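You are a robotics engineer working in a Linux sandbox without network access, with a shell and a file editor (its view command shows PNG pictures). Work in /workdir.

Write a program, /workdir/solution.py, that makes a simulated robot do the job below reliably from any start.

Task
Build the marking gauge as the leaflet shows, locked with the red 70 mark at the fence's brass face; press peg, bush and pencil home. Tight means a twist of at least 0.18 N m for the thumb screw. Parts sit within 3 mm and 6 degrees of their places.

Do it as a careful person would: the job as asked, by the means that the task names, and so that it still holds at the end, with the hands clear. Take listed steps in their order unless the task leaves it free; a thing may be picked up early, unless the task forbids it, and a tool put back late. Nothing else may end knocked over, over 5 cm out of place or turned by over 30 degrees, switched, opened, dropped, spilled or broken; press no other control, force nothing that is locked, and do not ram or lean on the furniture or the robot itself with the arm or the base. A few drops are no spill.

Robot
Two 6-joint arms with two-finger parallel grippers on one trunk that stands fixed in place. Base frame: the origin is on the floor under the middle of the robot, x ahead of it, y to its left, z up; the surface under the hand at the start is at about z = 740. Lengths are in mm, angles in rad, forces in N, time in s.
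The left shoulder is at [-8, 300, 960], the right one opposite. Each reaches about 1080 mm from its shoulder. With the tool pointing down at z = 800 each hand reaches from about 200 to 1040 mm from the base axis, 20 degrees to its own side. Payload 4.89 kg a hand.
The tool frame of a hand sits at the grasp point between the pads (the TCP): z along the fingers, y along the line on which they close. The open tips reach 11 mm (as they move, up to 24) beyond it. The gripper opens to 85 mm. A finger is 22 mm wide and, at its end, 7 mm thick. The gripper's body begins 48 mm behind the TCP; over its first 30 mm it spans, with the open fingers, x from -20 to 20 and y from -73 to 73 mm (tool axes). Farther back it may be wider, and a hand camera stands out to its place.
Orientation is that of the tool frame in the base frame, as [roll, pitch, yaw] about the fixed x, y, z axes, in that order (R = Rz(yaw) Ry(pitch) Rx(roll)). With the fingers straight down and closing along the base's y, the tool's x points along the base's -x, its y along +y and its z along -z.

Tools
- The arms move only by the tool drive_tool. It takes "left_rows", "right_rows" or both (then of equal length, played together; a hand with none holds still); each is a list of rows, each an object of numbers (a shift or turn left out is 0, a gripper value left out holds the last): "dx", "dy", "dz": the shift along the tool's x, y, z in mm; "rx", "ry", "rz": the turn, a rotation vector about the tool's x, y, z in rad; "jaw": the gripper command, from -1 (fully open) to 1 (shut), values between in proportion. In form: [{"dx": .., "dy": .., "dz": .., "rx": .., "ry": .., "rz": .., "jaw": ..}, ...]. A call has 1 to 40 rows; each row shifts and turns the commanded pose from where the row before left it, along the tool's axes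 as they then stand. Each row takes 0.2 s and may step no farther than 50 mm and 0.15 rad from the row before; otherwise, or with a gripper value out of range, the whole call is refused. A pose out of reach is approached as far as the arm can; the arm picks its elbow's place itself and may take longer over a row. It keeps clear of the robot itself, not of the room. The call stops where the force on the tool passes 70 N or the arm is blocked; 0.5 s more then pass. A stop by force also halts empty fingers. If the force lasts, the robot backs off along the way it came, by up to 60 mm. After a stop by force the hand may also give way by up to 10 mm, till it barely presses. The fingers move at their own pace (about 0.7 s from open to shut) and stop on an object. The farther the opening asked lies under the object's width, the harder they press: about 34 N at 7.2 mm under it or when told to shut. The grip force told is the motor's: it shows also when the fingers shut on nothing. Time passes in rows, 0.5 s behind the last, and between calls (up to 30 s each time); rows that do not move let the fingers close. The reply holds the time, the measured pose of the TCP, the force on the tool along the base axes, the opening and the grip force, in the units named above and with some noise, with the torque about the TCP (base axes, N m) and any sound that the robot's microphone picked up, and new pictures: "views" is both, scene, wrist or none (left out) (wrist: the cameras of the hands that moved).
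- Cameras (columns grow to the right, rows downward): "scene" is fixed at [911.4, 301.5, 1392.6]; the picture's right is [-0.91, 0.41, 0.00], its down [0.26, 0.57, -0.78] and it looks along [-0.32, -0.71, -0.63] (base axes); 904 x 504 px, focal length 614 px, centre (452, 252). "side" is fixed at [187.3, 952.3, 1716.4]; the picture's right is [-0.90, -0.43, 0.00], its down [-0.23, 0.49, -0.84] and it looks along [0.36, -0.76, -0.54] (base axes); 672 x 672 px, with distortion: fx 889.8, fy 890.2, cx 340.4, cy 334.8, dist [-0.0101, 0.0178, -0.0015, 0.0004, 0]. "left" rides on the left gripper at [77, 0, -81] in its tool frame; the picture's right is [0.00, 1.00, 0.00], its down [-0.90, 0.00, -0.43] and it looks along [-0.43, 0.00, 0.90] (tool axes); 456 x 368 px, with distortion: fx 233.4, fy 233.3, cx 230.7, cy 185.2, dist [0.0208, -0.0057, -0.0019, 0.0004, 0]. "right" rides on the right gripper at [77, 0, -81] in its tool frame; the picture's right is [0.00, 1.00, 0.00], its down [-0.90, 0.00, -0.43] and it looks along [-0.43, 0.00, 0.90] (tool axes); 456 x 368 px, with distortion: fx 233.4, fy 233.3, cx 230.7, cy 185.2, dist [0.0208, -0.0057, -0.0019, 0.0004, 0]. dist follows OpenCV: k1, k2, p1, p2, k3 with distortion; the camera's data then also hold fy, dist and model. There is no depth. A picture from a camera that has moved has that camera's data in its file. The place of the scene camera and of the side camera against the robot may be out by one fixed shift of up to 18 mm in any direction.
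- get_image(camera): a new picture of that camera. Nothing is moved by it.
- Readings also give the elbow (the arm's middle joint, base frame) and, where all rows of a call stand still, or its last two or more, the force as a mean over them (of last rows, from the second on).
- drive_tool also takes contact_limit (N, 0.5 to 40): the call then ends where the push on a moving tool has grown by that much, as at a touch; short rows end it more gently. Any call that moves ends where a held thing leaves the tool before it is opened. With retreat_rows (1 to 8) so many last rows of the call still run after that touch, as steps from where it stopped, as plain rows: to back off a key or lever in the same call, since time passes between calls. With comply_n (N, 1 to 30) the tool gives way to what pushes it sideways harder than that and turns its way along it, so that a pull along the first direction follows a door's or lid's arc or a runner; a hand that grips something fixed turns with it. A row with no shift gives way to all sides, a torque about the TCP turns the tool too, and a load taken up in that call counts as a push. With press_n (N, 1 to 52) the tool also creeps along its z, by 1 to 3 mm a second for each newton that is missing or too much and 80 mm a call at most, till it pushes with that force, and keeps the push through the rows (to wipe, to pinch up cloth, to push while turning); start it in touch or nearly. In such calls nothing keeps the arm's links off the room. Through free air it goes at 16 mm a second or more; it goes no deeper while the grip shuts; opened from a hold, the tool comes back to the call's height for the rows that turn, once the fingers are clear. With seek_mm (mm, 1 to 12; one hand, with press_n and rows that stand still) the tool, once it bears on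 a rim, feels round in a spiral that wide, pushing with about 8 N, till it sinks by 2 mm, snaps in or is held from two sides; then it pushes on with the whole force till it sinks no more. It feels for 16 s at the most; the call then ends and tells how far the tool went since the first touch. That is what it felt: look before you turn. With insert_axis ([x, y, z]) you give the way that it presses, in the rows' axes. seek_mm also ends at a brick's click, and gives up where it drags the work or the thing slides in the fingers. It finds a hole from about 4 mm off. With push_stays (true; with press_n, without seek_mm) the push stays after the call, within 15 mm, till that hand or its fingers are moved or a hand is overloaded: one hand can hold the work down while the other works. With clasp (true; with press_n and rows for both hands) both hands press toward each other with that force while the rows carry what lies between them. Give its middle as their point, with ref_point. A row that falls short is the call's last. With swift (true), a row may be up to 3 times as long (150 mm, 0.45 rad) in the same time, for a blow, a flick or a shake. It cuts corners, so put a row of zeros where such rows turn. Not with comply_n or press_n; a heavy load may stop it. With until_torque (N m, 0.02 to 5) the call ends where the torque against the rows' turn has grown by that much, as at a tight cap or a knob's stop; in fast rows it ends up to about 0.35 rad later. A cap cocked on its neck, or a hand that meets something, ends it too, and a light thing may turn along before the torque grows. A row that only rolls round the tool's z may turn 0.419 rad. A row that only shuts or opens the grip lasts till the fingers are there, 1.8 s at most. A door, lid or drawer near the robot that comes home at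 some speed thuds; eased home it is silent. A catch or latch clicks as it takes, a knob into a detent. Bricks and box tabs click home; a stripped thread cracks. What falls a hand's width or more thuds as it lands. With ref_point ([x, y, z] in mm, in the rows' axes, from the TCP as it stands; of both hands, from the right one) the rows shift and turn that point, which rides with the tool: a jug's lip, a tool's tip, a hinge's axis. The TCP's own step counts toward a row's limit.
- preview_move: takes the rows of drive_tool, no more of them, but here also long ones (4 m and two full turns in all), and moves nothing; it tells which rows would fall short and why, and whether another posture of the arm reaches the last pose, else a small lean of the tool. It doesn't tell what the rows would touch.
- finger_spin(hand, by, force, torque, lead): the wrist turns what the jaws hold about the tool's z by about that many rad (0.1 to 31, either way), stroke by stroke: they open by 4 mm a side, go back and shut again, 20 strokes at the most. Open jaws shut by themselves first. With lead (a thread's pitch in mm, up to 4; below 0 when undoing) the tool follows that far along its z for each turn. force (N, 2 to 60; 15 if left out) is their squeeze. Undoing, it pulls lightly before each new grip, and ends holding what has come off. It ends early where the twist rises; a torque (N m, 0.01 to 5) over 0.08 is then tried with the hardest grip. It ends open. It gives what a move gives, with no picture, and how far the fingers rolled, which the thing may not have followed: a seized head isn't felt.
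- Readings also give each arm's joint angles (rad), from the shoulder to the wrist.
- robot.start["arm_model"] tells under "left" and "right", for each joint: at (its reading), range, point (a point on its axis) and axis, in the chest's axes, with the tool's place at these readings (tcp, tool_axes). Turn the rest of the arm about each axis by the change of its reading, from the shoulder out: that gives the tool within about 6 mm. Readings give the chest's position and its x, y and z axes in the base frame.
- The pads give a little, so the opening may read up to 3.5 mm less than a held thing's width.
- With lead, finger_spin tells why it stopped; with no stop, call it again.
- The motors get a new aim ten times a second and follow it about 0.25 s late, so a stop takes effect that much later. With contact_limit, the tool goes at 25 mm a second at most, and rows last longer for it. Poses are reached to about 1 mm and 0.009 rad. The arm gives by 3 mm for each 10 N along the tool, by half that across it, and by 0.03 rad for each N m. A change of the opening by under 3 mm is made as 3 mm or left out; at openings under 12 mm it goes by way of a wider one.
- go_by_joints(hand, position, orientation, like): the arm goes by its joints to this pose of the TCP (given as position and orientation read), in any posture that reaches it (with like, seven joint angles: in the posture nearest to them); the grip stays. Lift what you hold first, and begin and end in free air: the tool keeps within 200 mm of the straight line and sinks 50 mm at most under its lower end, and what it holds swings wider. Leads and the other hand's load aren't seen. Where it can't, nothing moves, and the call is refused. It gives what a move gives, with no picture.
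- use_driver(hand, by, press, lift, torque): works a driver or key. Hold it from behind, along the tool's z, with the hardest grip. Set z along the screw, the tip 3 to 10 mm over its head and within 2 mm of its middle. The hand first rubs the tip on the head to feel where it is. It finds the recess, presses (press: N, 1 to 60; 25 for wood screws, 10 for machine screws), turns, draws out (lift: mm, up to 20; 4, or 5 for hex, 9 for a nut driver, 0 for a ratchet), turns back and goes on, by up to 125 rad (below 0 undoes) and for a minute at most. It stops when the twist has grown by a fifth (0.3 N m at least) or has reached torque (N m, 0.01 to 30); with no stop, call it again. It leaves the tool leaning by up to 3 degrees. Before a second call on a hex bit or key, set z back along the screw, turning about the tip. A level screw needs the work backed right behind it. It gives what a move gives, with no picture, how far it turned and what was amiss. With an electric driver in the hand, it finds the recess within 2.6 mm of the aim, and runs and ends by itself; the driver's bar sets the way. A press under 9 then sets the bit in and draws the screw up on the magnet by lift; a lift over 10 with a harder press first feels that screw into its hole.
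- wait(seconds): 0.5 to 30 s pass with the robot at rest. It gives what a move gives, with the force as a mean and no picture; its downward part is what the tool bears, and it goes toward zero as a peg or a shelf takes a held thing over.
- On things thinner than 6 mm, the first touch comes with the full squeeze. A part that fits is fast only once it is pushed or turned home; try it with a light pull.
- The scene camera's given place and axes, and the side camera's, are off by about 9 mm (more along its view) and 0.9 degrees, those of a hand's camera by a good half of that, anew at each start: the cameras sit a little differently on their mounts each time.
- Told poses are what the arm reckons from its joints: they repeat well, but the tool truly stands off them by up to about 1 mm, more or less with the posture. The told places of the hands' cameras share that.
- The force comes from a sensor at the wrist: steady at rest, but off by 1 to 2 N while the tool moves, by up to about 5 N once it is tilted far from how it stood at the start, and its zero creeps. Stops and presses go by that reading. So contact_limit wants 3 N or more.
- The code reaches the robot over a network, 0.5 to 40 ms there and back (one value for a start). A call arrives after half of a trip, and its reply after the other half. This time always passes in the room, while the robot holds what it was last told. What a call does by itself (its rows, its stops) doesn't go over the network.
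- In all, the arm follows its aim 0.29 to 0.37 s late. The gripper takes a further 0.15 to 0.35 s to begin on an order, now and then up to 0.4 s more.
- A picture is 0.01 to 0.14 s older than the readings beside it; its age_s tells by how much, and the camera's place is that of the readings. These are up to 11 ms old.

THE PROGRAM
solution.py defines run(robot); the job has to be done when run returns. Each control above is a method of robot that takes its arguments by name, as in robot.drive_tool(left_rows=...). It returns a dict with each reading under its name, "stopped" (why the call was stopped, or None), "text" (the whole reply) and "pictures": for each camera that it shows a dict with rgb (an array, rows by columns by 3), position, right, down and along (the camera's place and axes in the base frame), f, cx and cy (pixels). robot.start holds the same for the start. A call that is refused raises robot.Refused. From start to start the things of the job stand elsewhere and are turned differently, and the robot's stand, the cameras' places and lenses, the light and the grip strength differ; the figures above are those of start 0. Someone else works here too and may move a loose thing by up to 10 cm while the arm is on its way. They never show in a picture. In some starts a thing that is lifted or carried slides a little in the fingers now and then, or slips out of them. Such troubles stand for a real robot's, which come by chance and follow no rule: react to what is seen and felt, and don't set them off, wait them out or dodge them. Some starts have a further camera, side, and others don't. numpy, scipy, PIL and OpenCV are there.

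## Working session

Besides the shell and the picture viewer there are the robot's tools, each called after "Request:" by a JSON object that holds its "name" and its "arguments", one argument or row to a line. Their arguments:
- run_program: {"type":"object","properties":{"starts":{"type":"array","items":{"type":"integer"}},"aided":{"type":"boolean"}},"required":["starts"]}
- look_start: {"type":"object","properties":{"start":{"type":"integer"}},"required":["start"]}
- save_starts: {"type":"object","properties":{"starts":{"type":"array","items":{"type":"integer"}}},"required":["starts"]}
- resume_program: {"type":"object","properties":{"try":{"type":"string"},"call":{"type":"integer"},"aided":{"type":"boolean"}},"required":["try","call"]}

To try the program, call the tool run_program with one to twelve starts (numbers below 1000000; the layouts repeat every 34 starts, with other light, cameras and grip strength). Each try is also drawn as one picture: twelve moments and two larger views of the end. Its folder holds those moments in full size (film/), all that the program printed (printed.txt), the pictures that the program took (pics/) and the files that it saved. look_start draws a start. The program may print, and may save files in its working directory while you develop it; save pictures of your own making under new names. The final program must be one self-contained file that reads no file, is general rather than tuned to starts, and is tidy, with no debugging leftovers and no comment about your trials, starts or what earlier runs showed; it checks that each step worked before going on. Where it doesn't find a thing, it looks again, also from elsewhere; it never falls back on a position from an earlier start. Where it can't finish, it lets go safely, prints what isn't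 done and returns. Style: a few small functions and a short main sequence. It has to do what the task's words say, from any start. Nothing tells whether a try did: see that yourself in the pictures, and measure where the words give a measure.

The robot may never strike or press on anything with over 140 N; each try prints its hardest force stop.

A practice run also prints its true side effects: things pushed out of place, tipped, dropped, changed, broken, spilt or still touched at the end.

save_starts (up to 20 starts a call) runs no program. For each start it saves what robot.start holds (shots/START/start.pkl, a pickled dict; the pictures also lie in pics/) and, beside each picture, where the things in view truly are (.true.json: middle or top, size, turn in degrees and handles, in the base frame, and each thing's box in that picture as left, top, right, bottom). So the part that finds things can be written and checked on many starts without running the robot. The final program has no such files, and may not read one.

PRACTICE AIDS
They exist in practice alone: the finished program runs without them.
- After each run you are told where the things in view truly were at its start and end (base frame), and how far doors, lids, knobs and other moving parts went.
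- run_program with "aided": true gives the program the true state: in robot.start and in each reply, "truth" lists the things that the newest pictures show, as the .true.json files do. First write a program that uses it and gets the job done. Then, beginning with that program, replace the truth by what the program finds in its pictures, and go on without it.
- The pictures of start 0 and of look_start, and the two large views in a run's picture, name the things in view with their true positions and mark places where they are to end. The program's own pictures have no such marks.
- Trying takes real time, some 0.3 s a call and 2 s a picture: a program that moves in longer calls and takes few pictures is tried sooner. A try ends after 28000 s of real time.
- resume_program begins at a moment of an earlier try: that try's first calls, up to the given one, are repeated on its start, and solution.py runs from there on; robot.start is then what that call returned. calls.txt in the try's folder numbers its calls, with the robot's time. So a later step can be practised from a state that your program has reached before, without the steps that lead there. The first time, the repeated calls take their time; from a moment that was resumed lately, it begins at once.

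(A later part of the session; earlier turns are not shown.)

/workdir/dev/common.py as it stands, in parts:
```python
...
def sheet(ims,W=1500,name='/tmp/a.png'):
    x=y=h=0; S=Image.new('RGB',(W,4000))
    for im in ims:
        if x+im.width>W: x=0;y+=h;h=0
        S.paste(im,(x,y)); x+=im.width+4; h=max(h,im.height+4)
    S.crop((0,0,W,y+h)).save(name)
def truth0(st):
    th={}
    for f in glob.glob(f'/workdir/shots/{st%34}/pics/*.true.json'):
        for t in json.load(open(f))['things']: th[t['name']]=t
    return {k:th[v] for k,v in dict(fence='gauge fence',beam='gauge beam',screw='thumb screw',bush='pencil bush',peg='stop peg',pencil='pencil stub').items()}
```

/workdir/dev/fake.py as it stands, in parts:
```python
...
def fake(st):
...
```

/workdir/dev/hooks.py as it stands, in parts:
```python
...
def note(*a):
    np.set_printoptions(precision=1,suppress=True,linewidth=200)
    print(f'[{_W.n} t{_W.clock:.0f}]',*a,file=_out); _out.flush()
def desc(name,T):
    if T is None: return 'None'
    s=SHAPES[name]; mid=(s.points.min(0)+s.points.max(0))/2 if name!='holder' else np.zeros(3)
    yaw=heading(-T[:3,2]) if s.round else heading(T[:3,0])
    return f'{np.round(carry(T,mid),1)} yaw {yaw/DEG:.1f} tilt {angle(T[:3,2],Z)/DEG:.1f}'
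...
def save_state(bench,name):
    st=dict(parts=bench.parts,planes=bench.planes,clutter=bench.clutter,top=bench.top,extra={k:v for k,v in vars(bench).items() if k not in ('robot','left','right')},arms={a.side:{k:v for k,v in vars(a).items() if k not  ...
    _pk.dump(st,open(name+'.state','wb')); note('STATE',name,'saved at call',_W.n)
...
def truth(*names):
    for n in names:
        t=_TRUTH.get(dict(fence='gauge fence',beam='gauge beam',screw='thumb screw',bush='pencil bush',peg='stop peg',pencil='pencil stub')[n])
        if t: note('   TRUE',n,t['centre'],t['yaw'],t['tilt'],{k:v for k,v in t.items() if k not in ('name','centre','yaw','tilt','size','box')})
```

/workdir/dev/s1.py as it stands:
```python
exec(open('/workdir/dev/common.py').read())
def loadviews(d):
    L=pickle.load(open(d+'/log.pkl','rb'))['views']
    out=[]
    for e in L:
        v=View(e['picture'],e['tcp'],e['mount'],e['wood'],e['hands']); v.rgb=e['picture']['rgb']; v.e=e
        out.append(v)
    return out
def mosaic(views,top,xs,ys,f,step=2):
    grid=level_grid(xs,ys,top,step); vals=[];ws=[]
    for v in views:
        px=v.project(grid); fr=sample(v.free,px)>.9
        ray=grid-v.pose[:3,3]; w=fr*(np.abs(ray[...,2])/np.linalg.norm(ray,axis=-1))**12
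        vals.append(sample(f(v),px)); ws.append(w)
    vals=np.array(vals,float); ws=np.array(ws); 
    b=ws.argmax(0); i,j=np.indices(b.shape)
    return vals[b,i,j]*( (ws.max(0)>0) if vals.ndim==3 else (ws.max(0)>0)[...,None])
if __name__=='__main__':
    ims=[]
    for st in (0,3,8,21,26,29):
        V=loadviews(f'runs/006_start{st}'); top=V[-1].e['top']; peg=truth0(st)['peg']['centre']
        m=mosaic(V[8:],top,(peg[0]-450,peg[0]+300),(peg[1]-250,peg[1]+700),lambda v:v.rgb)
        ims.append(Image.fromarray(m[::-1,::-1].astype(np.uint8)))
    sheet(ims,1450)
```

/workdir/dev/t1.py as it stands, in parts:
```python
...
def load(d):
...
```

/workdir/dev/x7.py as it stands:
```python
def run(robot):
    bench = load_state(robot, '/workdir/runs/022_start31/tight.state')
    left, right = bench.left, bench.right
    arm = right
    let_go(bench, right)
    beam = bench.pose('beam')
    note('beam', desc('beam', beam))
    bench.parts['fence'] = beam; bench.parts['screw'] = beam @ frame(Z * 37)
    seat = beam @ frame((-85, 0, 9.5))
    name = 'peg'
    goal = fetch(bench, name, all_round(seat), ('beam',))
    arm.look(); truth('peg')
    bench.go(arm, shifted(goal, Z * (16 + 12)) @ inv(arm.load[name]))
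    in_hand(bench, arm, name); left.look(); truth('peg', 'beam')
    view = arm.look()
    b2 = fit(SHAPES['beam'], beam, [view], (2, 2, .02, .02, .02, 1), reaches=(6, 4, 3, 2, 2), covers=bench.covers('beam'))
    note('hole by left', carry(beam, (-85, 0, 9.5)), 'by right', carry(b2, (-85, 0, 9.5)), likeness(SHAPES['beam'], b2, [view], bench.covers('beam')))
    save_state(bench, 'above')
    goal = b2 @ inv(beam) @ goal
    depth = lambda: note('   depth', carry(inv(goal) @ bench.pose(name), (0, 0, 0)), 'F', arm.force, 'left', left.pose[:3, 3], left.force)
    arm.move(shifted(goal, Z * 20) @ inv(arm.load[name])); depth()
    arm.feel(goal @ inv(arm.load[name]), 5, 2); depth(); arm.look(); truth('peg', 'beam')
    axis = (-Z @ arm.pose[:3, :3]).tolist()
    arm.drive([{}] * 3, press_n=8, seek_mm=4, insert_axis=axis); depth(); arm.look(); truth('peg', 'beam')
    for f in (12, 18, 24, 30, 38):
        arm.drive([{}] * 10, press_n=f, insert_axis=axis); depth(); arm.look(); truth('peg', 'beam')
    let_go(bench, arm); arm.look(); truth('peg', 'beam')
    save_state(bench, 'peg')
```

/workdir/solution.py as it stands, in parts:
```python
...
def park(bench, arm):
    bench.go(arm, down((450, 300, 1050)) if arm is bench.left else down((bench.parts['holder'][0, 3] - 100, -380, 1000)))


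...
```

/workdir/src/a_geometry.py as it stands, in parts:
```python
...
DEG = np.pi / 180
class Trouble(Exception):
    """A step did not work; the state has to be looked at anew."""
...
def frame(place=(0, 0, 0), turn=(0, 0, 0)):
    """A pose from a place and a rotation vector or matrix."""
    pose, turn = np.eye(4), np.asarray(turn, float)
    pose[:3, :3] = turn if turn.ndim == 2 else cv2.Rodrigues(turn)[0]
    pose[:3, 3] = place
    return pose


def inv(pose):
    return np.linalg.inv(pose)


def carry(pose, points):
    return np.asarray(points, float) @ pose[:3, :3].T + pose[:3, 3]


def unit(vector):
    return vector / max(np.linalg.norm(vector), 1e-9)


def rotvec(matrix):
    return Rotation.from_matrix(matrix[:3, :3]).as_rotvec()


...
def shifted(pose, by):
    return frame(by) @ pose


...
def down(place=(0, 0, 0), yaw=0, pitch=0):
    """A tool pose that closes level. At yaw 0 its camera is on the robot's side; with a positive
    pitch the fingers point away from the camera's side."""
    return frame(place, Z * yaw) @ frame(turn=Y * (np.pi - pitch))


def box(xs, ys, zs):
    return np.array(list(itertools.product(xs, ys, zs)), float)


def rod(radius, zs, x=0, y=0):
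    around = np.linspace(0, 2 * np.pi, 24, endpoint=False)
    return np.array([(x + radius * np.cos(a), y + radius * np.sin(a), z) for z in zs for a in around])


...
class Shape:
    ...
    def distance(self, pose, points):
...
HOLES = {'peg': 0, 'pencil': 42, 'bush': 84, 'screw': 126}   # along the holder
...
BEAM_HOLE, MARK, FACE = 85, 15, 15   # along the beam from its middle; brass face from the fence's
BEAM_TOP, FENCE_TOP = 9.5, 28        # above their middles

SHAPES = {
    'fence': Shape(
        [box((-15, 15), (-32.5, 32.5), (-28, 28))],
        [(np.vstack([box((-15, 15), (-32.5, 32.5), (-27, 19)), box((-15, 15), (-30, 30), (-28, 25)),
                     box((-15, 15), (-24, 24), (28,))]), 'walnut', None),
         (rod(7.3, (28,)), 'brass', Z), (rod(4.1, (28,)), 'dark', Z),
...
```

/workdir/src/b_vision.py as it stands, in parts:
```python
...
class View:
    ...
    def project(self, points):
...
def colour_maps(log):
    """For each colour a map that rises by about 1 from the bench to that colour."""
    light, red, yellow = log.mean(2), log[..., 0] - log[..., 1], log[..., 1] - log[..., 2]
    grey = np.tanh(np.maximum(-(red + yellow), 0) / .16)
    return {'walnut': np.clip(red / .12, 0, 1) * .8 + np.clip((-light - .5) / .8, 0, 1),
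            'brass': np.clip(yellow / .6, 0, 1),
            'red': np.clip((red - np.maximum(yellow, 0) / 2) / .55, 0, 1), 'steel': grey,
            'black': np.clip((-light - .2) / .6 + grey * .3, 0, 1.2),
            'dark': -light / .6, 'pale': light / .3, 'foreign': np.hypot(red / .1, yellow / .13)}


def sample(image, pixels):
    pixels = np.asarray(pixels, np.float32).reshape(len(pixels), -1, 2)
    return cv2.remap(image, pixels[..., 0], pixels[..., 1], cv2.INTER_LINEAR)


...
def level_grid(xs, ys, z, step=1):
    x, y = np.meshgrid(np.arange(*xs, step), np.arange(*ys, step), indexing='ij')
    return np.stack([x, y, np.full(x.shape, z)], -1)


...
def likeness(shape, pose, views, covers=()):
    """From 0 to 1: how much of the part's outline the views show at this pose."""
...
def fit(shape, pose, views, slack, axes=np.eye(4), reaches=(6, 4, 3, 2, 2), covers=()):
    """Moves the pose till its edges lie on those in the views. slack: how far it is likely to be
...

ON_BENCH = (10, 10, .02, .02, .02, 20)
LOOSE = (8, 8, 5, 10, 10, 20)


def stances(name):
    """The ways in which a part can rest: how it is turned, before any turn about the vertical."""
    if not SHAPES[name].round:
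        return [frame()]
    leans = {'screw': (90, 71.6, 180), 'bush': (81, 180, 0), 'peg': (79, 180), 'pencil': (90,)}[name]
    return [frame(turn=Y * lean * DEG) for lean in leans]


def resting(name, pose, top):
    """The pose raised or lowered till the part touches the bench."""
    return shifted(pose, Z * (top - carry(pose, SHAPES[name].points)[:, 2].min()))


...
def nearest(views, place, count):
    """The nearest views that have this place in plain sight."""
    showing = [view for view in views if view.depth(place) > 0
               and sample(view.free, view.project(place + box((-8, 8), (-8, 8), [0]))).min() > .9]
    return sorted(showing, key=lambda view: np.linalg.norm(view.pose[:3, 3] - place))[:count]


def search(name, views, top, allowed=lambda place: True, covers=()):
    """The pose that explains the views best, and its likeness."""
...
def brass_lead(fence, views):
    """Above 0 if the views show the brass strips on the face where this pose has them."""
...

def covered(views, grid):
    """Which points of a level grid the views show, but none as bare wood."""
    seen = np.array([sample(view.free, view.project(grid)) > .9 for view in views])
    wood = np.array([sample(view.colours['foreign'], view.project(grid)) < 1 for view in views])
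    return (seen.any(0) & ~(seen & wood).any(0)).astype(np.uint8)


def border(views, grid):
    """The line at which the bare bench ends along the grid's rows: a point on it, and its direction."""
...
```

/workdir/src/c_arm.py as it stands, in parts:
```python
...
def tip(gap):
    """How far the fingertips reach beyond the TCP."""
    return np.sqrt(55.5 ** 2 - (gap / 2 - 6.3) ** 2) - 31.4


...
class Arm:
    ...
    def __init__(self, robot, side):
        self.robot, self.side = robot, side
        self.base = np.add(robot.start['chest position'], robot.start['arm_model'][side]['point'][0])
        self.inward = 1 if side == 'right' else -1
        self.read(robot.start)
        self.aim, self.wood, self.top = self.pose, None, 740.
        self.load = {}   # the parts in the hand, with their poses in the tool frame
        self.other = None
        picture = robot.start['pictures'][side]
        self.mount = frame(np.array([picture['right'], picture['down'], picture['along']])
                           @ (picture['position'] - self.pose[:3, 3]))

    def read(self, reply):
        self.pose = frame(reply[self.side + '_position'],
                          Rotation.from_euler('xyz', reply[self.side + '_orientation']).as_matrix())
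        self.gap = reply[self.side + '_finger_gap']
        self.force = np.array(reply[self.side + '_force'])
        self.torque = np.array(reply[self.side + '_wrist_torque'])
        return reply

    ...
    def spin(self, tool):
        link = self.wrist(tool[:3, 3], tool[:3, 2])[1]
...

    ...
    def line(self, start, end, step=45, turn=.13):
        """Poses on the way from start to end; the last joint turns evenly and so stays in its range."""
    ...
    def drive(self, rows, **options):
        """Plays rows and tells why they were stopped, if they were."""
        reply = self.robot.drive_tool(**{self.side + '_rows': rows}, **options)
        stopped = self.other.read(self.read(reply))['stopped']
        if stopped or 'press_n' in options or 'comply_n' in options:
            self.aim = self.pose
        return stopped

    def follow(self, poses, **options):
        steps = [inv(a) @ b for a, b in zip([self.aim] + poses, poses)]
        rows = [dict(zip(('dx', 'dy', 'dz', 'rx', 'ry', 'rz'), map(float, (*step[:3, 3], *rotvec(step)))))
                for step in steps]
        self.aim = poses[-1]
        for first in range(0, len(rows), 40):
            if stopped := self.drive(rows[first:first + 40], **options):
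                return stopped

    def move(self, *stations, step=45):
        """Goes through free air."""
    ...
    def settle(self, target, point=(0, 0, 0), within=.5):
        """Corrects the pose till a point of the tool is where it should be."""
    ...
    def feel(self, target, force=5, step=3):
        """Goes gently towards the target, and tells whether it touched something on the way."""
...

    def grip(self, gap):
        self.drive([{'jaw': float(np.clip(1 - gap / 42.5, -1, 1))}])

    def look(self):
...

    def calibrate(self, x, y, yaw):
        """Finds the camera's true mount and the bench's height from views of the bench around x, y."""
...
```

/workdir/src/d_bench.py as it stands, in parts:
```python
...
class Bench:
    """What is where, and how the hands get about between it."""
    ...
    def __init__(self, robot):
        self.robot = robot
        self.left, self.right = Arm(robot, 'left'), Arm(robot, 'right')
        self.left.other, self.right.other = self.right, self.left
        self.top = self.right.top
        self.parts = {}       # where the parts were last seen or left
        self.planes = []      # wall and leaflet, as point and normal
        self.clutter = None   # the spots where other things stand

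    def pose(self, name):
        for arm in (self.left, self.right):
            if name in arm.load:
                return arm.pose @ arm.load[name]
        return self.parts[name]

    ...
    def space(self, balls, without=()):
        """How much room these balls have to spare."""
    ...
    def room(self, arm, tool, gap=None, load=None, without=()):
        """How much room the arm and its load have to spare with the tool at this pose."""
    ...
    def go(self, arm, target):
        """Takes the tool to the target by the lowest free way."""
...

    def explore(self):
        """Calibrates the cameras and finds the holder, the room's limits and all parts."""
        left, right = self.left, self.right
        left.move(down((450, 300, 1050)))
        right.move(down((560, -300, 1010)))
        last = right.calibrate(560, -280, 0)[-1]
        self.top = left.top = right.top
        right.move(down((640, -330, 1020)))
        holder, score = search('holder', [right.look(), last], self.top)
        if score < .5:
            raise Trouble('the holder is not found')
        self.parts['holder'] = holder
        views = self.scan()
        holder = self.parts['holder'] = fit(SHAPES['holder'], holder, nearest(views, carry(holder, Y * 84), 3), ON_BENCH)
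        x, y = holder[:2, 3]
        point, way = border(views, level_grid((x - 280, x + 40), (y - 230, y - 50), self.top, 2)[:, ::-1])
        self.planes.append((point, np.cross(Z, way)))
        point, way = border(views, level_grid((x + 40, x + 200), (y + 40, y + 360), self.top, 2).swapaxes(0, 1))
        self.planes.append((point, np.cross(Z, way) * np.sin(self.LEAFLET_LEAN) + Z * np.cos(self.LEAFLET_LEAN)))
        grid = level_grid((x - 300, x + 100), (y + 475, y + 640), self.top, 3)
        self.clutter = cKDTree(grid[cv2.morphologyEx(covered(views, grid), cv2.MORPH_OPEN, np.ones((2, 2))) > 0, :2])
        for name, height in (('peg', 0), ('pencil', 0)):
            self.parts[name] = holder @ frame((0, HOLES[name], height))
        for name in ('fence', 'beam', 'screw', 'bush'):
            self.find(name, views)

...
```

```bash
cd /workdir; cat dev/s3.py; cat > /tmp/z.py <<'EOF'
__name__='x'
exec(open('/workdir/dev/s1.py').read())
ims=[]
for st in (3,5):
    V=loadviews(f'runs/006_start{st}'); c=np.array(truth0(st)['bush']['centre'])
    for v in nearest(V,c,3):
        u,w=v.project(c).round().astype(int)
        ims.append(Image.fromarray(v.rgb).crop((u-55,w-55,u+55,w+55)).resize((440,440),Image.BICUBIC))
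sheet(ims,1340)
EOF
python3 /tmp/z.py; nproc
```

```text
__name__='x'
exec(open('/workdir/dev/s1.py').read())
ims=[]
for st in (3,8,11,26,29,5,23,31,0,21):
    V=loadviews(f'runs/006_start{st}'); top=V[-1].e['top']; t=truth0(st); peg=np.array(t['peg']['centre'])
    views=V[9:]
    g=level_grid((peg[0]-250,peg[0]+200),(peg[1]-220,peg[1]+620),top,3)
    bare,seen=bare_bench(views,g)
    ims.append(Image.fromarray(((bare*1.+~seen*.5)*255).astype(np.uint8)[::-1,::-1]).convert('RGB'))
    def allowed(p): return p[1]>peg[1]-141 and p[0]<peg[0]+110
    for name in ('fence','beam','screw','bush'):
        t0=time.time(); p,s=search(name,views,top,allowed)
        extra=''
        if name=='fence': extra=brass_lead(p,views)
        print(st,name,desc(name,p),round(float(s),2),'| true',t[name]['centre'],t[name]['yaw'],t[name]['tilt'],f'{time.time()-t0:.1f}s',extra)
sheet(ims,1450)
2
```

View /tmp/a.png

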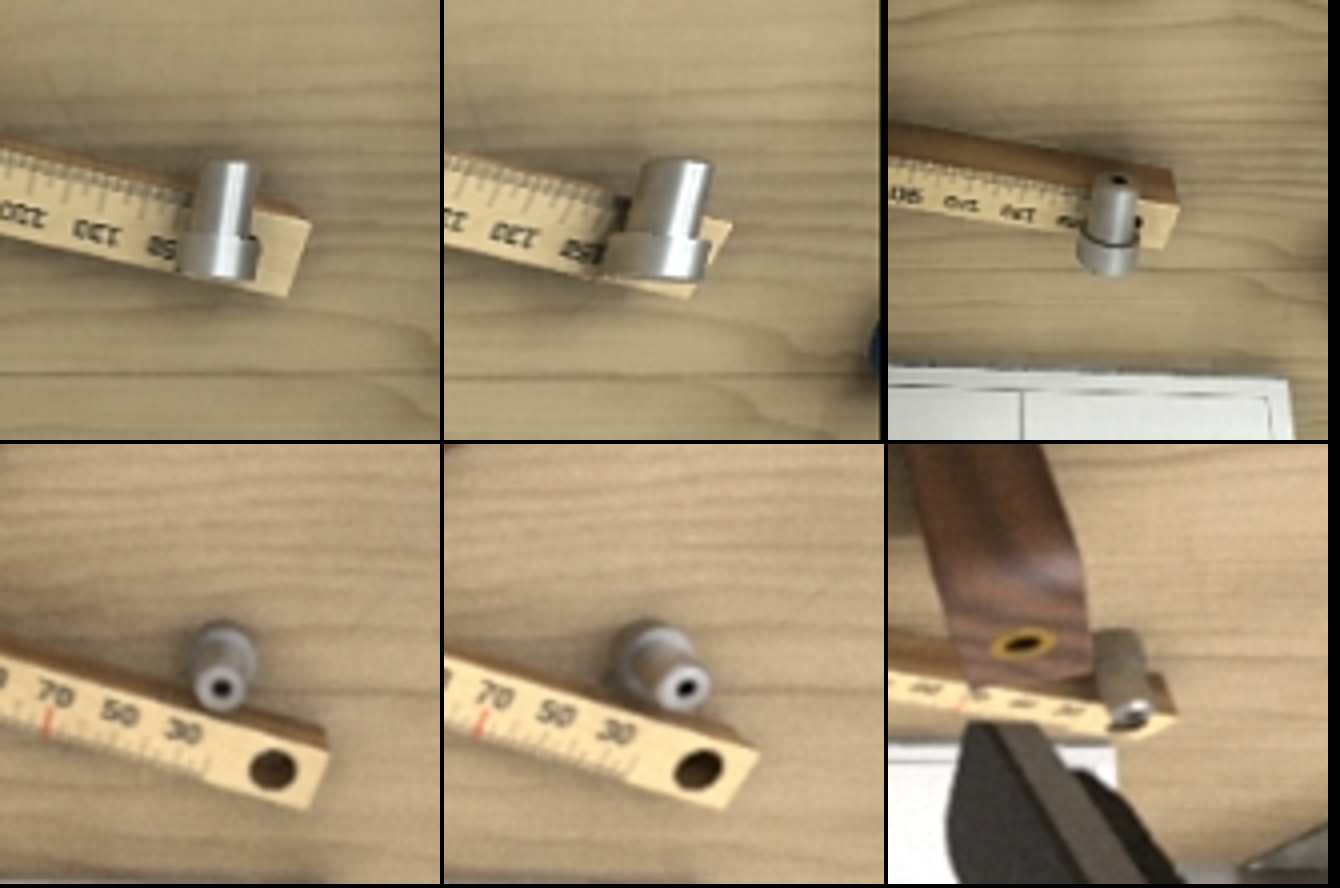

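```bash
cd /workdir; mkdir -p old; cp -r src old/src_v1; python3 - <<'EOF'
import re
def sub(path, old, new, count=1):
    s=open(path).read(); assert old in s, (path, old[:60]); open(path,'w').write(s.replace(old,new,count))

# geometry
sub('src/a_geometry.py', """BEAM_TOP, FENCE_TOP = 9.5, 28        # above their middles
""", """BEAM_TOP, FENCE_TOP = 9.5, 28        # above their middles
SEATS = {'fence': (0, 0, 0), 'screw': (0, 0, 37), 'peg': (-BEAM_HOLE, 0, BEAM_TOP),
         'bush': (BEAM_HOLE, 0, BEAM_TOP), 'pencil': (BEAM_HOLE, 0, 12)}   # in the beam's frame
""")
# vision
sub('src/b_vision.py', """    return {'walnut':""", """    glare = np.clip(-red / .1, 0, 1) * np.clip(light / .15 - 1, 0, 1) * np.clip(1.5 + yellow / .15, 0, 1)
    return {'walnut':""")
sub('src/b_vision.py', "'brass': np.clip(yellow / .6, 0, 1),", "'brass': np.maximum(np.clip(yellow / .6, 0, 1), glare),")
sub('src/b_vision.py', """LOOSE = (8, 8, 5, 10, 10, 20)
""", "")
sub('src/b_vision.py', """def covered(views, grid):""", '''def scale_reading(view, beam):
    """Where along the beam its scale runs into the fence, and where the red mark shows, if it does."""
    xs = np.arange(MARK + 25, MARK - 20, -.25)
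    pixels = view.project(carry(beam, box(xs, np.arange(-9, 10), [BEAM_TOP]))).reshape(len(xs), -1, 2)
    light = np.percentile(sample(view.colours['pale'], pixels), 80, axis=1)
    level = (np.median(light[:20]) + light.min()) / 2
    face = xs[np.argmax(light < level)]
    red = (sample(view.colours['red'], pixels)[:, :6].mean(1) * (xs > face + 1.5))
    weights = np.maximum(red - red.max() / 2, 0)
    return face, xs @ weights / weights.sum() if red.max() > .3 else None


def covered(views, grid):''')
# arm
sub('src/c_arm.py', """        self.other = None
""", """        self.other, self.snapped = None, False
""")
sub('src/c_arm.py', """        stopped = self.other.read(self.read(reply))['stopped']
        if stopped or 'press_n' in options or 'comply_n' in options:
            self.aim = self.pose
        return stopped
""", """        stopped = self.other.read(self.read(reply))['stopped']
        self.snapped |= 'heard: snap' in reply['text']
        if stopped:
            self.aim, self.other.aim = self.pose, self.other.pose
        return stopped
""")
sub('src/c_arm.py', "map(float, (*step[:3, 3], *rotvec(step)))))", "np.r_[step[:3, 3], rotvec(step)].round(6).tolist()))")
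sub('src/c_arm.py', """    def grip(self, gap):""", '''    def twist(self, by, step=.4, **options):
        """Turns about the tool's axis, and tells whether that was stopped."""
        count = int(abs(by) / step) + 1
        return bool(self.follow([self.aim @ frame(turn=Z * by * (i + 1) / count) for i in range(count)], **options))

    def press(self, force, rows, **options):
        """Pushes straight down."""
        self.drive([{}] * rows, press_n=force, insert_axis=(-self.pose[2, :3]).tolist(), **options)

    def grip(self, gap):''')

# bench
s=open('src/d_bench.py').read()
s=s.replace("""        self.planes = [] """, """        self.mounted = []     # those that ride on the beam
        self.lost = set()     # those that have to be looked for
        self.planes = [] """)
s=s.replace("""    def pose(self, name):
""", """    def pose(self, name):
        if name in self.mounted:
            return self.pose('beam') @ frame(SEATS[name])
""")
i=s.index("    def explore(self):")
s=s[:i]+'''    def park(self, arm):
        self.go(arm, down((450, 300, 1050) if arm is self.left else (self.parts['holder'][0, 3] - 100, -380, 1000)))

    def explore(self):
        """Calibrates the cameras and finds the holder, the room's limits and all parts."""
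        left, right = self.left, self.right
        left.move(down((450, 300, 1050)))
        right.move(down((560, -300, 1010)))
        last = right.calibrate(560, -280, 0)[-1]
        self.top = left.top = right.top
        right.move(down((640, -330, 1020)))
        holder, score = search('holder', [right.look(), last], self.top)
        if score < .5:
            raise Trouble('the holder is not found')
        self.parts, self.planes = {'holder': holder}, []
        views = self.scan()
        holder = self.parts['holder'] = fit(SHAPES['holder'], holder, nearest(views, carry(holder, Y * 84), 3), ON_BENCH)
        x, y = holder[:2, 3]
        point, way = border(views, level_grid((x - 280, x + 40), (y - 230, y - 50), self.top, 2)[:, ::-1])
        self.planes.append((point, np.cross(Z, way)))
        point, way = border(views, level_grid((x + 40, x + 200), (y + 40, y + 360), self.top, 2).swapaxes(0, 1))
        self.planes.append((point, np.cross(Z, way) * np.sin(self.LEAFLET_LEAN) + Z * np.cos(self.LEAFLET_LEAN)))
        grid = level_grid((x - 300, x + 100), (y + 475, y + 640), self.top, 3)
        self.clutter = cKDTree(grid[cv2.morphologyEx(covered(views, grid), cv2.MORPH_OPEN, np.ones((2, 2))) > 0, :2])
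        self.parts.update({name: holder @ frame(Y * HOLES[name]) for name in ('peg', 'pencil')})
        self.park(right)
        left.move(down((x - 270, -100, 1000)))
        left.calibrate(x - 270, -100, -30 * DEG)
        self.park(left)
        self.lost = {name for name in ('fence', 'beam', 'screw', 'bush') if not self.find(name, views)}

    def scan(self, places=None, aside=0):
        """Views from above, by default of the whole bench."""
        x, y = self.parts['holder'][:2, 3]
        whole = [(x + dx, y + dy) for dx, dy in ((-10, 80), (-10, 220), (-10, 360), (-190, 360), (-190, 220), (-190, 80))]
        views = []
        for place in places or whole:
            tool = down((min(place[0] - aside, x), max(place[1] + aside, y + 80), self.top + 190))
            if self.room(self.right, tool) > 10:
                self.go(self.right, tool)
                views.append(self.right.look())
        return views

    def recover(self, name):
        """Looks for a lost part around its last place, and then everywhere."""
        x, y = self.parts[name][:2, 3] if name in self.parts else self.parts['holder'][:2, 3] + (-100, 200)
        views = []
        for places, aside in (([(x + 20, y - 50), (x + 20, y + 50)], 0), (None, 0), (None, 70)):
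            views += self.scan(places, aside)
            if self.find(name, views):
                return self.lost.discard(name)

    def find(self, name, views):
        """Searches the views for a part on the bench, on the beam, or still at its last place."""
        def in_the_open(place):
            return all((place - point) @ normal > 0 for point, normal in self.planes)

        def on_the_beam(place):
            return SHAPES['beam'].distance(self.parts['beam'], place[None])[0] < 20

        shape, covers = SHAPES[name], [(SHAPES[other], self.pose(other)) for other in self.parts if other != name]
        found = [search(name, views, self.top, in_the_open, covers)]
        if shape.round and 'beam' in self.parts and not self.mounted:
            found.append(search(name, views, self.top + 2 * BEAM_TOP, on_the_beam, covers))
        if name in self.parts and (near := nearest(views, self.parts[name][:3, 3], 3)):
            pose = fit(shape, self.parts[name], near, NEARBY, covers=covers)
            found.append((pose, likeness(shape, pose, near, covers)))
        pose, score = max(found, key=lambda option: option[1])
        note('found', name, desc(name, pose), [round(float(option[1]), 2) for option in found])
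        if score > .55:
            wrong_way = name == 'fence' and brass_lead(pose, views) < 0
            self.parts[name] = pose @ frame(turn=Z * np.pi * wrong_way)
        return score > .55
'''
open('src/d_bench.py','w').write(s)
sub('src/b_vision.py', """ON_BENCH = (10, 10, .02, .02, .02, 20)
""", """ON_BENCH = (10, 10, .02, .02, .02, 20)
NEARBY = (4, 4, .02, .02, .02, 5)
""")
EOF
cat > src/e_handling.py <<'EOF'


# ---------------------------------------------------------------- taking and putting

OPEN = 14    # how much wider than a part the fingers open
HOVER = 60   # how far a hand stays back to look


def back(tool, by=HOVER):
    return tool @ frame(-Z * by)


def grasps(pose, grips):
    """Ways to hold a part: a cost, the tool's pose and the width."""
    for rank, (point, axis, width) in enumerate(grips):
        if axis is not None:
            closings = [pose[:3, :3] @ axis * sign for sign in (1, -1)]
        elif abs(pose[2, 2]) > .9:
            closings = rod(1, [0]) @ pose[:3, :3].T
        else:
            closings = [unit(np.cross(Z, pose[:3, 2])) * sign for sign in (1, -1)]
        for closing in closings:
            if abs(closing[2]) < .4:
                along = unit(closing * closing[2] - Z)
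                upright = frame(carry(pose, point), np.array([np.cross(closing, along), closing, along]).T)
                for pitch, lift in itertools.product(np.arange(-60, 61, 7.5), (0, 3, 6, 8, 10)):
                    tool = shifted(upright @ frame(turn=Y * pitch * DEG) @ frame(Z * (13 - tip(width))), Z * lift)
                    yield rank * 12 + pitch ** 2 / 150 + lift + 25 * max(-tool[2, 0], 0), tool, width


def graspable(bench, name, tool, width):
    """Whether the right hand can come in to this pose, close on the part and lift it."""
    arm, wide = bench.right, min(width + OPEN, 85)
    return (all(bench.room(arm, shifted(tool, Z * up), width, {}, (name,)) > 0 for up in (0, 25, 50))
            and all(bench.room(arm, back(tool, by), wide, {}) > by / 15 for by in (0, 15, 35, HOVER)))


def puttable(bench, name, goal, tool, width):
    """Whether the right hand can bring the part down to the goal, let go of it and leave."""
    wide = min(width + OPEN, 85)
    return all(bench.room(bench.right, pose, gap, {}, (name,)) > spare for pose, gap, spare in (
        (tool, width, 0), (tool, wide, 0), (shifted(tool, Z * 45), width, 6), (back(tool, 25), wide, 0), (back(tool), wide, 4)))


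def best_goal(bench, name, goals, hold, width, spin=0):
    """The goal to which the part is best brought with this hold."""
    ends = np.array(goals) @ hold
    fitting = np.flatnonzero((ends[:, 2, 2] < -.45) & (np.abs(ends[:, 2, 1]) < .2))
    for i in sorted(fitting, key=lambda i: abs(bench.right.spin(ends[i]) - spin / 3) + i / 100)[:30]:
        if puttable(bench, name, goals[i], ends[i], width):
            return goals[i]


def choose(bench, name, goals, grips=None):
    """The best hold (the tool's pose in the part's frame) with which the part gets to a goal, its
    width and that goal."""
    pose, options = bench.parts[name], []
    for cost, tool, width in grasps(pose, grips or SHAPES[name].grips) if goals else ():
        ends = np.array(goals) @ inv(pose) @ tool
        lean = np.arccos(np.clip(-ends[:, 2, 2].min(), -1, 1)) / DEG
        options += [(cost + lean ** 2 / 150, tool, width)] * (lean < 63)
    for _, tool, width in sorted(options, key=lambda option: option[0]):
        hold = inv(pose) @ tool
        if graspable(bench, name, tool, width):
            goal = best_goal(bench, name, goals, hold, width, bench.right.spin(tool))
            if goal is not None:
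                return hold, width, goal


def all_round(pose):
    """A round part's pose at any turn about its own axis."""
    return [pose @ frame(turn=Z * turn * 15 * DEG) for turn in range(24)]


def vacant(bench, name, pose, margin):
    skin = carry(pose, SHAPES[name].skin)
    return bench.space(np.c_[skin, [margin] * len(skin)], (name, 'bench')) > 0


def free_places(bench, name):
    """Resting poses in the open, with a round part's head towards the robot."""
    x = bench.parts['holder'][0, 3]
    poses = (resting(name, frame((x + dx, y, 0), Z * yaw * DEG) @ stances(name)[0], bench.top) for dx, y, yaw in
             itertools.product((-160, -110, -200), (-300, -250, -350, -200, -400), (180, 135, 225, 90, 270)))
    found = list(itertools.islice((pose for pose in poses if vacant(bench, name, pose, 40)), 10))
    return [turn for pose in found for turn in (all_round(pose) if SHAPES[name].round else [pose])]


def spot(bench, arm, name):
    """Looks at a part from where the hand is, and makes sure that it is where it was thought to be."""
    shape, covers, old, view = SHAPES[name], bench.covers(name), bench.pose(name), arm.look()
    pose = fit(shape, old, [view], NEARBY, reaches=(8, 6, 4, 3, 2, 2), covers=covers)
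    score = likeness(shape, pose, [view], covers)
    note('spot', arm.side, name, desc(name, pose), round(float(score), 2), 'moved', (pose - old)[:3, 3]); truth(name)
    if score < .5 or np.linalg.norm((pose - old)[:3, 3]) > 6:
        bench.lost |= set() if name == 'beam' and bench.mounted else {name}
        raise Trouble(f'the {name} is not where it was')
    bench.parts[name] = pose
    if name == 'fence' and brass_lead(pose, [view]) < -.1:
        bench.parts[name] = pose @ frame(turn=Z * np.pi)
        raise Trouble('the fence has its brass face on the other side')


def close_on(arm, tool, width):
    """Comes in along the tool's axis and grips; tells whether the fingers found that width."""
    arm.move(back(tool, 25))
    arm.settle(back(tool, 25))
    if not arm.feel(tool, 8, 5):
        arm.settle(tool)
        arm.grip(0)
        note('gripped', arm.side, arm.gap, 'of', width, arm.force)
        if abs(arm.gap + 1 - width) < 4:
            return True
        arm.grip(width + OPEN)
    arm.move(back(arm.aim))


def take(bench, arm, name, hold, width):
    note('take', name, 'hold', hold[:3, 3], 'width', width, 'along', (bench.parts[name] @ hold)[:3, 2] * 10)
    arm.grip(width + OPEN)
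    bench.go(arm, back(bench.parts[name] @ hold))
    spot(bench, arm, name)
    tool = bench.parts[name] @ hold
    if not close_on(arm, tool, width):
        bench.lost.add(name)
        raise Trouble(f'the {name} is not in the fingers')
    off = inv(tool) @ arm.pose   # the fingers centre and square the part; the rest of this stays
    arm.load = {name: inv(hold @ frame(off[:3, 3] * (1, 0, 1), rotvec(off) * Y))}


def fetch(bench, name, goals, grips=None):
    """Picks a part up so that it can be brought to one of the goals, which is handed back. If need
    be, it is first moved into the open."""
    if name in bench.lost:
        raise Trouble(f'the {name} is not found')
    for places, ways in ((goals, grips), (free_places(bench, name), None)) * 3:
        if chosen := choose(bench, name, places, ways):
            take(bench, bench.right, name, *chosen[:2])
            bench.right.move(shifted(bench.right.aim, Z * (50 if name in ('peg', 'pencil') else 25)), step=15)
            if places is goals:
                return chosen[2]
            put(bench, bench.right, chosen[2])
    raise Trouble(f'no grip on the {name} is free')


def let_go(bench, arm):
    bench.parts.update({name: arm.pose @ pose for name, pose in arm.load.items()})
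    arm.load = {}
    arm.grip(arm.gap + OPEN)
    arm.move(back(arm.aim), step=20)


def put(bench, arm, goal):
    """Sets the held part down on the bench."""
    (name, held), = arm.load.items()
    tool = goal @ inv(held)
    bench.go(arm, shifted(tool, Z * 25))
    arm.move(shifted(tool, Z * 12), step=15)
    arm.feel(shifted(tool, Z * -6), 4, 2)
    let_go(bench, arm)
    bench.parts[name] = goal


def relocate(bench, name, goals):
    put(bench, bench.right, fetch(bench, name, goals))


def tidy(bench):
    """After a mishap: empties the hands, and looks for what is lost."""
    for arm in (bench.left, bench.right):
        for name, held in arm.load.items():
            pose = bench.pose(name)
            if arm.gap < 3:
                let_go(bench, arm)
            elif SHAPES[name].round:
                arm.move(shifted(arm.aim, Z * 40), step=15)
                goal = best_goal(bench, name, free_places(bench, name) + upright_places(bench, name), inv(held), arm.gap)
                if goal is None:
                    raise Trouble(f'no place for the {name} is free')
                put(bench, arm, goal)
            else:
                arm.feel(shifted(arm.aim, (resting(name, pose, bench.top - 6) - pose)[:3, 3]), 4, 2)
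                let_go(bench, arm)
            bench.parts[name] = resting(name, bench.parts[name], bench.top)
            bench.lost.add(name)
    if bench.lost and not bench.mounted:
        bench.park(bench.left)
    for name in sorted(bench.lost):
        bench.recover(name)
EOF
sed -i 's/ + upright_places(bench, name)//' src/e_handling.py
cat > src/f_job.py <<'EOF'


# ---------------------------------------------------------------- the job

FENCE_HOLD = down((0, 0, 9.5))                     # the right hand from above, its camera behind
BEAM_HOLD = down((94.5, 0, 14.5), 0, -52.5 * DEG)  # the left hand at an end, its camera along the scale
STROKE = (-2.9, .7)                                # the right wrist's turns that clear the left hand
PITCH, TIGHT = 1.25, .27                           # the screw's thread (mm) and twist (N m)
# Above its seat: where a part's tip meets its hole, and where the part is let go of. Then its grips.
ENTRIES = {'screw': (19, 6, [((0, 0, 8), None, 26)]), 'peg': (16, 4, None),
           'bush': (18, 9, [((0, 0, 11), None, 21)]), 'pencil': (40.5, 12, None)}


def lay_out(bench):
    """Stands the fence at the workplace with its brass face to the left, and the beam before it."""
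    work = frame((bench.parts['holder'][0, 3] - 330, -230, bench.top + FENCE_TOP), Z * 90 * DEG)
    goals = {'fence': work, 'beam': work @ frame((140, 0, BEAM_TOP - FENCE_TOP))}
    if bench.lost & set(goals):
        raise Trouble('the fence or the beam is not found')
    near_edge = {name: carry(pose, SHAPES[name].points).min(0) - work[:3, 3] for name, pose in bench.parts.items()}
    for name in {'screw', 'bush'} - bench.lost:
        if near_edge[name][0] < 70 or near_edge[name][2] + FENCE_TOP > 8:
            relocate(bench, name, free_places(bench, name))
    for name in sorted(goals, key=lambda name: near_edge[name][0]):
        corners = SHAPES[name].points
        if np.abs(carry(bench.parts[name], corners) - carry(goals[name], corners)).max() > 8:
            relocate(bench, name, [goals[name]] * vacant(bench, name, goals[name], 6))


def pass_beam(bench):
    """The right hand holds the fence, and the left hand pushes the beam through it."""
    def at(depth, aside=0, up=0):
        return slot @ frame((100 + FACE - depth, aside, up)) @ inv(left.load['beam'])

    left, right = bench.left, bench.right
    lay_out(bench)
    take(bench, right, 'fence', FENCE_HOLD, 65)
    take(bench, left, 'beam', BEAM_HOLD, 22)
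    slot = shifted(bench.pose('fence'), Z * (left.top - right.top))
    end = carry(left.load['beam'], X * -100)
    left.move(at(-25), at(-6), step=10)
    left.settle(at(-6), end)
    view, beam = left.look(), bench.pose('beam')
    seen = fit(SHAPES['fence'], slot, [view], (2, 2, .02, .02, .02, .1), covers=[(SHAPES['beam'], beam)])
    seen_beam = fit(SHAPES['beam'], beam, [view], (1, 1, .02, .02, .02, 1), reaches=(4, 3, 2, 2))
    note('slot', slot[:3, 3], 'seen', seen[:3, 3], 'end', carry(beam, X * -100), 'seen', carry(seen_beam, X * -100)); truth('fence', 'beam')
    slot = shifted(slot, (seen - slot)[:3, 3] - carry(seen_beam - beam, X * -100))
    for aside, up in sorted(itertools.product((0, 1.6, -1.6), (0, 1.6, -1.6, 3.2, -3.2)), key=np.linalg.norm):
        left.move(at(-3, aside, up))
        left.settle(at(-3, aside, up), end)
        if not left.feel(at(9, aside, up), 10, 1.5) and not left.feel(at(100 + MARK, aside, up), 20, 5):
            break
        note('peck failed', aside, up, carry(inv(slot) @ left.pose, end))
        left.move(at(-3, aside, up), step=10)
    else:
        left.move(at(-25))
        raise Trouble('the beam does not go into the fence')
    face = scale_reading(left.look(), bench.pose('beam'))[0]
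    note('inserted; face', face, left.force, right.force); truth('fence', 'beam')
    let_go(bench, right)
    bench.parts['beam'], left.load, bench.mounted = bench.parts['fence'], {}, ['fence']


def insert(bench, name):
    """Sets a round part into its hole in the gauge and lets go of it."""
    def at(height):
        return shifted(goal, Z * (height - stop)) @ inv(arm.load[name])

    def height():
        return (bench.pose(name) - goal)[2, 3] + stop

    arm, (mouth, stop, grips) = bench.right, ENTRIES[name]
    goal = fetch(bench, name, all_round(bench.pose('beam') @ frame(SEATS[name] + Z * stop)), grips)
    bench.go(arm, at(mouth + 20))
    arm.move(at(mouth + 8), step=10)
    arm.settle(at(mouth + 8), arm.load[name][:3, 3])
    bench.left.look(); arm.look(); note('over hole', desc(name, bench.pose(name)), 'beam', desc('beam', bench.pose('beam'))); truth(name, 'beam', 'fence')
    if arm.feel(at(stop), 5, 2) and height() > mouth - 6:
        note('on the rim', height() - mouth)
        arm.press(8, 3, seek_mm=5)
    note('in', height() - mouth, arm.gap)
    if height() > mouth - 6 or arm.gap < 3:
        raise Trouble(f'the {name} does not go into its hole')
    let_go(bench, arm)
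    bench.mounted.append(name)


def over(bench, name, height, spin=-1.2):
    """The upright tool with its fingertips this high over the top of a mounted part."""
    tool = down(carry(bench.pose(name), Z * (SHAPES[name].points[:, 2].max() + height + tip(15))))
    return tool @ frame(turn=Z * (spin - bench.right.spin(tool)))


def missing(bench, name):
    bench.mounted.remove(name)
    bench.lost.add(name)
    return Trouble(f'the {name} is not in its hole')


def grip_head(bench, name, raised=0, spin=-1.2):
    width, tool = SHAPES[name].grips[0][2], over(bench, name, raised - 10, spin)
    bench.right.grip(width + OPEN)
    bench.go(bench.right, back(tool, 45))
    if not close_on(bench.right, tool, width):
        raise missing(bench, name)


def set_mark(bench):
    """While the right hand holds the fence by its screw, slides the beam till the mark is at the face.
    Hands back where the mark is on the beam as the left hand sees it."""
    left = bench.left
    along = (left.pose @ inv(BEAM_HOLD))[:3, 0]
    for _ in range(3):
        face, mark = scale_reading(left.look(), left.pose @ inv(BEAM_HOLD))
        note('face', face, 'mark', mark)
        if mark is not None:
            break
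        left.move(shifted(left.aim, along * 5), step=3)
    else:
        raise Trouble('the red mark is not seen')
    for _ in range(5):
        left.move(shifted(left.aim, along * (face - mark)), step=3)
        face = scale_reading(left.look(), left.pose @ inv(BEAM_HOLD))[0]
        note('face', face, 'mark', mark)
        if abs(face - mark) < .6:
            break
    return mark


def run_down(bench):
    """Turns the screw with a light grip, stroke by stroke, till it bears on the beam."""
    arm, stroke = bench.right, STROKE[1] - STROKE[0]
    for _ in range(12):
        arm.grip(22)
        arm.move(shifted(arm.aim, Z * -PITCH * stroke / (2 * np.pi)))
        seated = arm.twist(stroke, until_torque=.1)
        arm.grip(34)
        arm.twist((np.mean(STROKE) if seated else STROKE[0]) - arm.spin(arm.aim))
        if seated:
            return


def tighten(arm):
    """Turns the gripped screw till it is tight, and tells the twist that it took."""
    arm.drive([{}] * 4)
    zero = arm.torque[2]
    arm.twist(STROKE[1] + .3 - arm.spin(arm.aim), .05, until_torque=.12)
    for _ in range(10):
        arm.drive([{}] * 4)
        note('twist', arm.torque[2] - zero, arm.spin(arm.pose) * 10)
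        if arm.torque[2] - zero > TIGHT:
            break
        arm.twist(.05)
    return arm.torque[2] - zero


def lock(bench):
    """Screws the thumb screw in, and tightens it with the mark at the brass face."""
    left, right = bench.left, bench.right
    if 'screw' not in bench.mounted:
        before = scale_reading(left.look(), left.pose @ inv(BEAM_HOLD))[0]
        insert(bench, 'screw')
        slid = scale_reading(left.look(), left.pose @ inv(BEAM_HOLD))[0] - before
        note('slid', slid)
        bench.parts['beam'] = bench.parts['beam'] @ frame(X * np.clip(slid, -6, 6))
    grip_head(bench, 'screw', 4, STROKE[0])
    run_down(bench)
    right.grip(0)
    try:
        for _ in range(3):
            right.twist(np.mean(STROKE) - 1 - right.spin(right.aim))
            mark = set_mark(bench)
            twist = tighten(right)
            off = scale_reading(left.look(), left.pose @ inv(BEAM_HOLD))[0] - mark
            note('locked', twist * 100, 'off', off); truth('fence', 'beam', 'screw')
            if twist < .22:
                raise Trouble('the screw does not get tight')
            if abs(off) < 1:
                return
        raise Trouble('the mark does not stay at the brass face')
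    finally:
        let_go(bench, right)


def sight(bench, name):
    """Lets the gauge stand level, and measures its place from over the hole for this part."""
    left = bench.left
    left.grip(30)
    left.grip(0)
    bench.go(bench.right, down(carry(bench.pose('beam'), SEATS[name]) + (0, 0, 95), 0))
    spot(bench, bench.right, 'beam')


def is_fast(bench, name):
    """Tries a part with a light pull."""
    arm = bench.right
    grip_head(bench, name)
    start = arm.aim
    held = arm.feel(shifted(start, Z * 8), 5, 1)
    if not held:
        arm.feel(start, 8, 1)
    let_go(bench, arm)
    return held


def press_in(bench, name):
    """Puts a part into its hole and presses it with the shut fingers till it snaps home."""
    left, arm = bench.left, bench.right
    if name not in bench.mounted:
        sight(bench, name)
        insert(bench, name)
    arm.grip(0)
    bench.go(arm, over(bench, name, 25))
    arm.settle(over(bench, name, 25))
    arm.snapped, level = False, left.pose
    touched = arm.feel(over(bench, name, -6), 4, 2)
    note('touch', (arm.pose - over(bench, name, 0))[2, 3])
    for force in (30, 36, 42) * touched:
        arm.press(force, 12)
        if arm.snapped:
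            break
    truth(name, 'beam')
    arm.follow(arm.line(arm.aim, shifted(arm.aim, Z * 60), 12))
    arm.aim = arm.pose
    left.settle(level)
    if not touched:
        raise missing(bench, name)
    if not arm.snapped and not is_fast(bench, name):
        raise Trouble(f'the {name} is not pressed home')


def turn_gauge(bench):
    """Turns the gauge by its screw, in the tightening sense, so that the left hand gets the peg's end."""
    left, right = bench.left, bench.right
    if bench.parts['beam'][1, 0] > 0:
        grip_head(bench, 'screw', 0, STROKE[0] + .2)
        let_go(bench, left)
        right.twist(np.pi, .2)
        bench.parts['beam'] = right.pose @ frame(turn=Z * -np.pi) @ inv(right.aim @ frame(turn=Z * -np.pi)) @ bench.parts['beam'] @ frame(turn=Z * np.pi)
        let_go(bench, right)
    left.grip(22 + OPEN)
    spot(bench, left, 'beam')
    if not close_on(left, shifted(bench.parts['beam'], Z * (left.top - right.top)) @ frame(turn=Z * np.pi) @ BEAM_HOLD, 22):
        raise Trouble('the left hand did not get hold of the gauge')


STEPS = [('finding the parts', Bench.explore), ('beam through the fence', pass_beam),
         ('thumb screw tight at the mark', lock), ('peg', lambda bench: press_in(bench, 'peg')),
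         ('turning the gauge', turn_gauge), ('bush', lambda bench: press_in(bench, 'bush')),
         ('pencil', lambda bench: press_in(bench, 'pencil'))]


def attempt(bench, *actions, times=6):
    """Does the actions, and after a mishap all of them anew; tells whether they got done."""
    for _ in range(times):
        try:
            for action in actions:
                action(bench)
            return True
        except (Trouble, bench.robot.Refused) as trouble:
            note('TROUBLE', trouble)
            print(f'Mishap: {trouble}.')


def leave(bench):
    """Lets go of everything and takes the hands away."""
    for arm in (bench.right, bench.left):
        let_go(bench, arm)
        arm.move(shifted(arm.aim, Z * 60))


def run(robot):
    bench = Bench(robot)
    for number, (_, step) in enumerate(STEPS):
        note('STEP', _)
        if not attempt(bench, tidy, step):
            print('Not done:', '; '.join(words for words, _ in STEPS[number:]))
            attempt(bench, tidy, times=1)
            break
        save_state(bench, f'step{number}')
    attempt(bench, leave, times=2)
EOF
python3 - <<'EOF'
s=open('/workdir/src/f_job.py').read()
old=s[s.index("        bench.parts['beam'] = right.pose @ frame(turn=Z * -np.pi)"):s.index("        let_go(bench, right)\n    left.grip(22")]
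s=s.replace(old,"        bench.parts['beam'] = bench.parts['beam'] @ frame(turn=Z * np.pi)\n")
open('/workdir/src/f_job.py','w').write(s)
EOF
cat > /tmp/t.py <<'EOF'
__name__='x'
exec(open('/workdir/dev/s1.py').read())
for run in ('020_start31','022_start31','016_start31'):
    for v in loadviews('runs/'+run):
        if v.e['side']=='left':
            t=v.e['truth']; 
            print(run,v.e['n'],scale_reading(v,v.e['tool']@inv(BEAM_HOLD)), t['gauge fence']['centre'], t['gauge beam']['centre'])
EOF
python3 /tmp/t.py
```

```text
020_start31 10 (np.float64(12.5), np.float64(15.214318361079878)) [453.0, -230.0, 768.0] [453.0, -227.0, 768.0]
020_start31 13 (np.float64(15.5), None) [453.0, -230.0, 768.0] [453.0, -230.0, 768.0]
020_start31 16 (np.float64(15.75), None) [453.0, -230.0, 768.0] [453.0, -230.0, 768.0]
020_start31 19 (np.float64(16.0), None) [453.0, -230.0, 768.0] [453.0, -230.0, 768.0]
020_start31 22 (np.float64(16.25), None) [453.0, -229.0, 768.0] [453.0, -231.0, 768.0]
022_start31 26 (np.float64(16.5), None) [452.0, -229.0, 768.0] [452.0, -231.0, 767.0]
016_start31 5 (np.float64(14.0), np.float64(15.917765274441242)) [452.0, -229.0, 768.0] [453.0, -227.0, 768.0]
016_start31 10 (np.float64(14.0), np.float64(15.949699683169955)) [452.0, -229.0, 769.0] [453.0, -227.0, 769.0]
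016_start31 43 (np.float64(14.25), np.float64(16.159038121205754)) [452.0, -229.0, 768.0] [453.0, -227.0, 769.0]
```

```bash
cd /workdir; python3 - <<'EOF'
s=open('/workdir/src/f_job.py').read()
i=s.index("    if bench.parts['beam'][1, 0] > 0:"); j=s.index("STEPS = [")
s=s[:i]+'''    grip_head(bench, 'screw', 0, STROKE[0] + .2)
    if bench.parts['beam'][1, 0] > 0:
        let_go(bench, left)
        right.twist(np.pi, .2)
        bench.parts['beam'] = bench.parts['beam'] @ frame(turn=Z * np.pi)
    try:
        left.grip(22 + OPEN)
        beam = bench.parts['beam']
        spot(bench, left, 'beam')
        beam, bench.parts['beam'] = bench.parts['beam'], beam
        if not close_on(left, shifted(beam, Z * (left.top - right.top)) @ frame(turn=Z * np.pi) @ BEAM_HOLD, 22):
            raise Trouble('the left hand did not get hold of the gauge')
    finally:
        let_go(bench, right)


'''+s[j:]
open('/workdir/src/f_job.py','w').write(s)
EOF
cat > dev/plan.py <<'EOF'
exec(open('/workdir/dev/fake.py').read())
LOG=[]
def note(*a):
    if a[0] in('take',): LOG.append(f"{a[1]}({np.degrees(np.arccos(-a[-1][2]/10)):.0f})")
    if a[0]=='TROUBLE': LOG.append('TROUBLE '+str(a[1]))
def truth(*a): pass
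def save_state(*a): pass
def drive(self,rows,**o):
    self.pose=self.aim; self.rows=getattr(self,'rows',0)+len(rows)+2.5
    if 'jaw' in rows[0]:
        g=(1-rows[0]['jaw'])*42.5; self.gap=max(g,getattr(self,'want',0)) if g<1 else g
    if 'press_n' in o: self.snapped=True
Arm.drive=drive; Arm.look=lambda s:None
_c=close_on
def close_on(arm,tool,width):
    arm.want=width; r=_c(arm,tool,width); arm.want=0; return r
def spot(*a): pass
def scale_reading(*a): return 15,15
def fit(shape,pose,*a,**k): return pose
def tighten(arm): return .3
_f=Arm.feel
def feel(self,target,force=5,step=3):
    _f(self,target,force,step); return force==4
Arm.feel=feel
def sim(st):
    b=fake(st); b.robot.Refused=Trouble; LOG.clear(); t0=time.time()
    b.left.aim=b.left.pose; b.right.pose=b.right.aim=down((b.parts['holder'][0,3]-100,-380,1000))
    for name,step in STEPS[1:]:
        if not attempt(b,step,times=1): break
    print(st,' '.join(LOG),f'rows {b.right.rows*.2:.0f}s cpu {time.time()-t0:.0f}s',flush=True)
if __name__=='__main__':
    for st in (map(int,sys.argv[1:]) if sys.argv[1:] else range(34)): sim(st)
EOF
(python3 dev/plan.py $(seq 0 16) > /tmp/p1.txt 2>&1 &); timeout 560 python3 dev/plan.py $(seq 17 33) > /tmp/p2.txt 2>&1; sleep 5; cat /tmp/p1.txt /tmp/p2.txt
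```

```text
Traceback (most recent call last):
  File "/workdir/dev/plan.py", line 32, in <module>
    for st in (map(int,sys.argv[1:]) if sys.argv[1:] else range(34)): sim(st)
                                                                      ~~~^^^^
  File "/workdir/dev/plan.py", line 29, in sim
    if not attempt(b,step,times=1): break
           ~~~~~~~^^^^^^^^^^^^^^^^
  File "<string>", line 1229, in attempt
  File "<string>", line 1003, in pass_beam
  File "<string>", line 994, in lay_out
TypeError: can't multiply sequence by non-int of type 'numpy.bool'
Traceback (most recent call last):
  File "/workdir/dev/plan.py", line 32, in <module>
    for st in (map(int,sys.argv[1:]) if sys.argv[1:] else range(34)): sim(st)
                                                                      ~~~^^^^
  File "/workdir/dev/plan.py", line 29, in sim
    if not attempt(b,step,times=1): break
           ~~~~~~~^^^^^^^^^^^^^^^^
  File "<string>", line 1229, in attempt
  File "<string>", line 1003, in pass_beam
  File "<string>", line 994, in lay_out
TypeError: can't multiply sequence by non-int of type 'numpy.bool'
```

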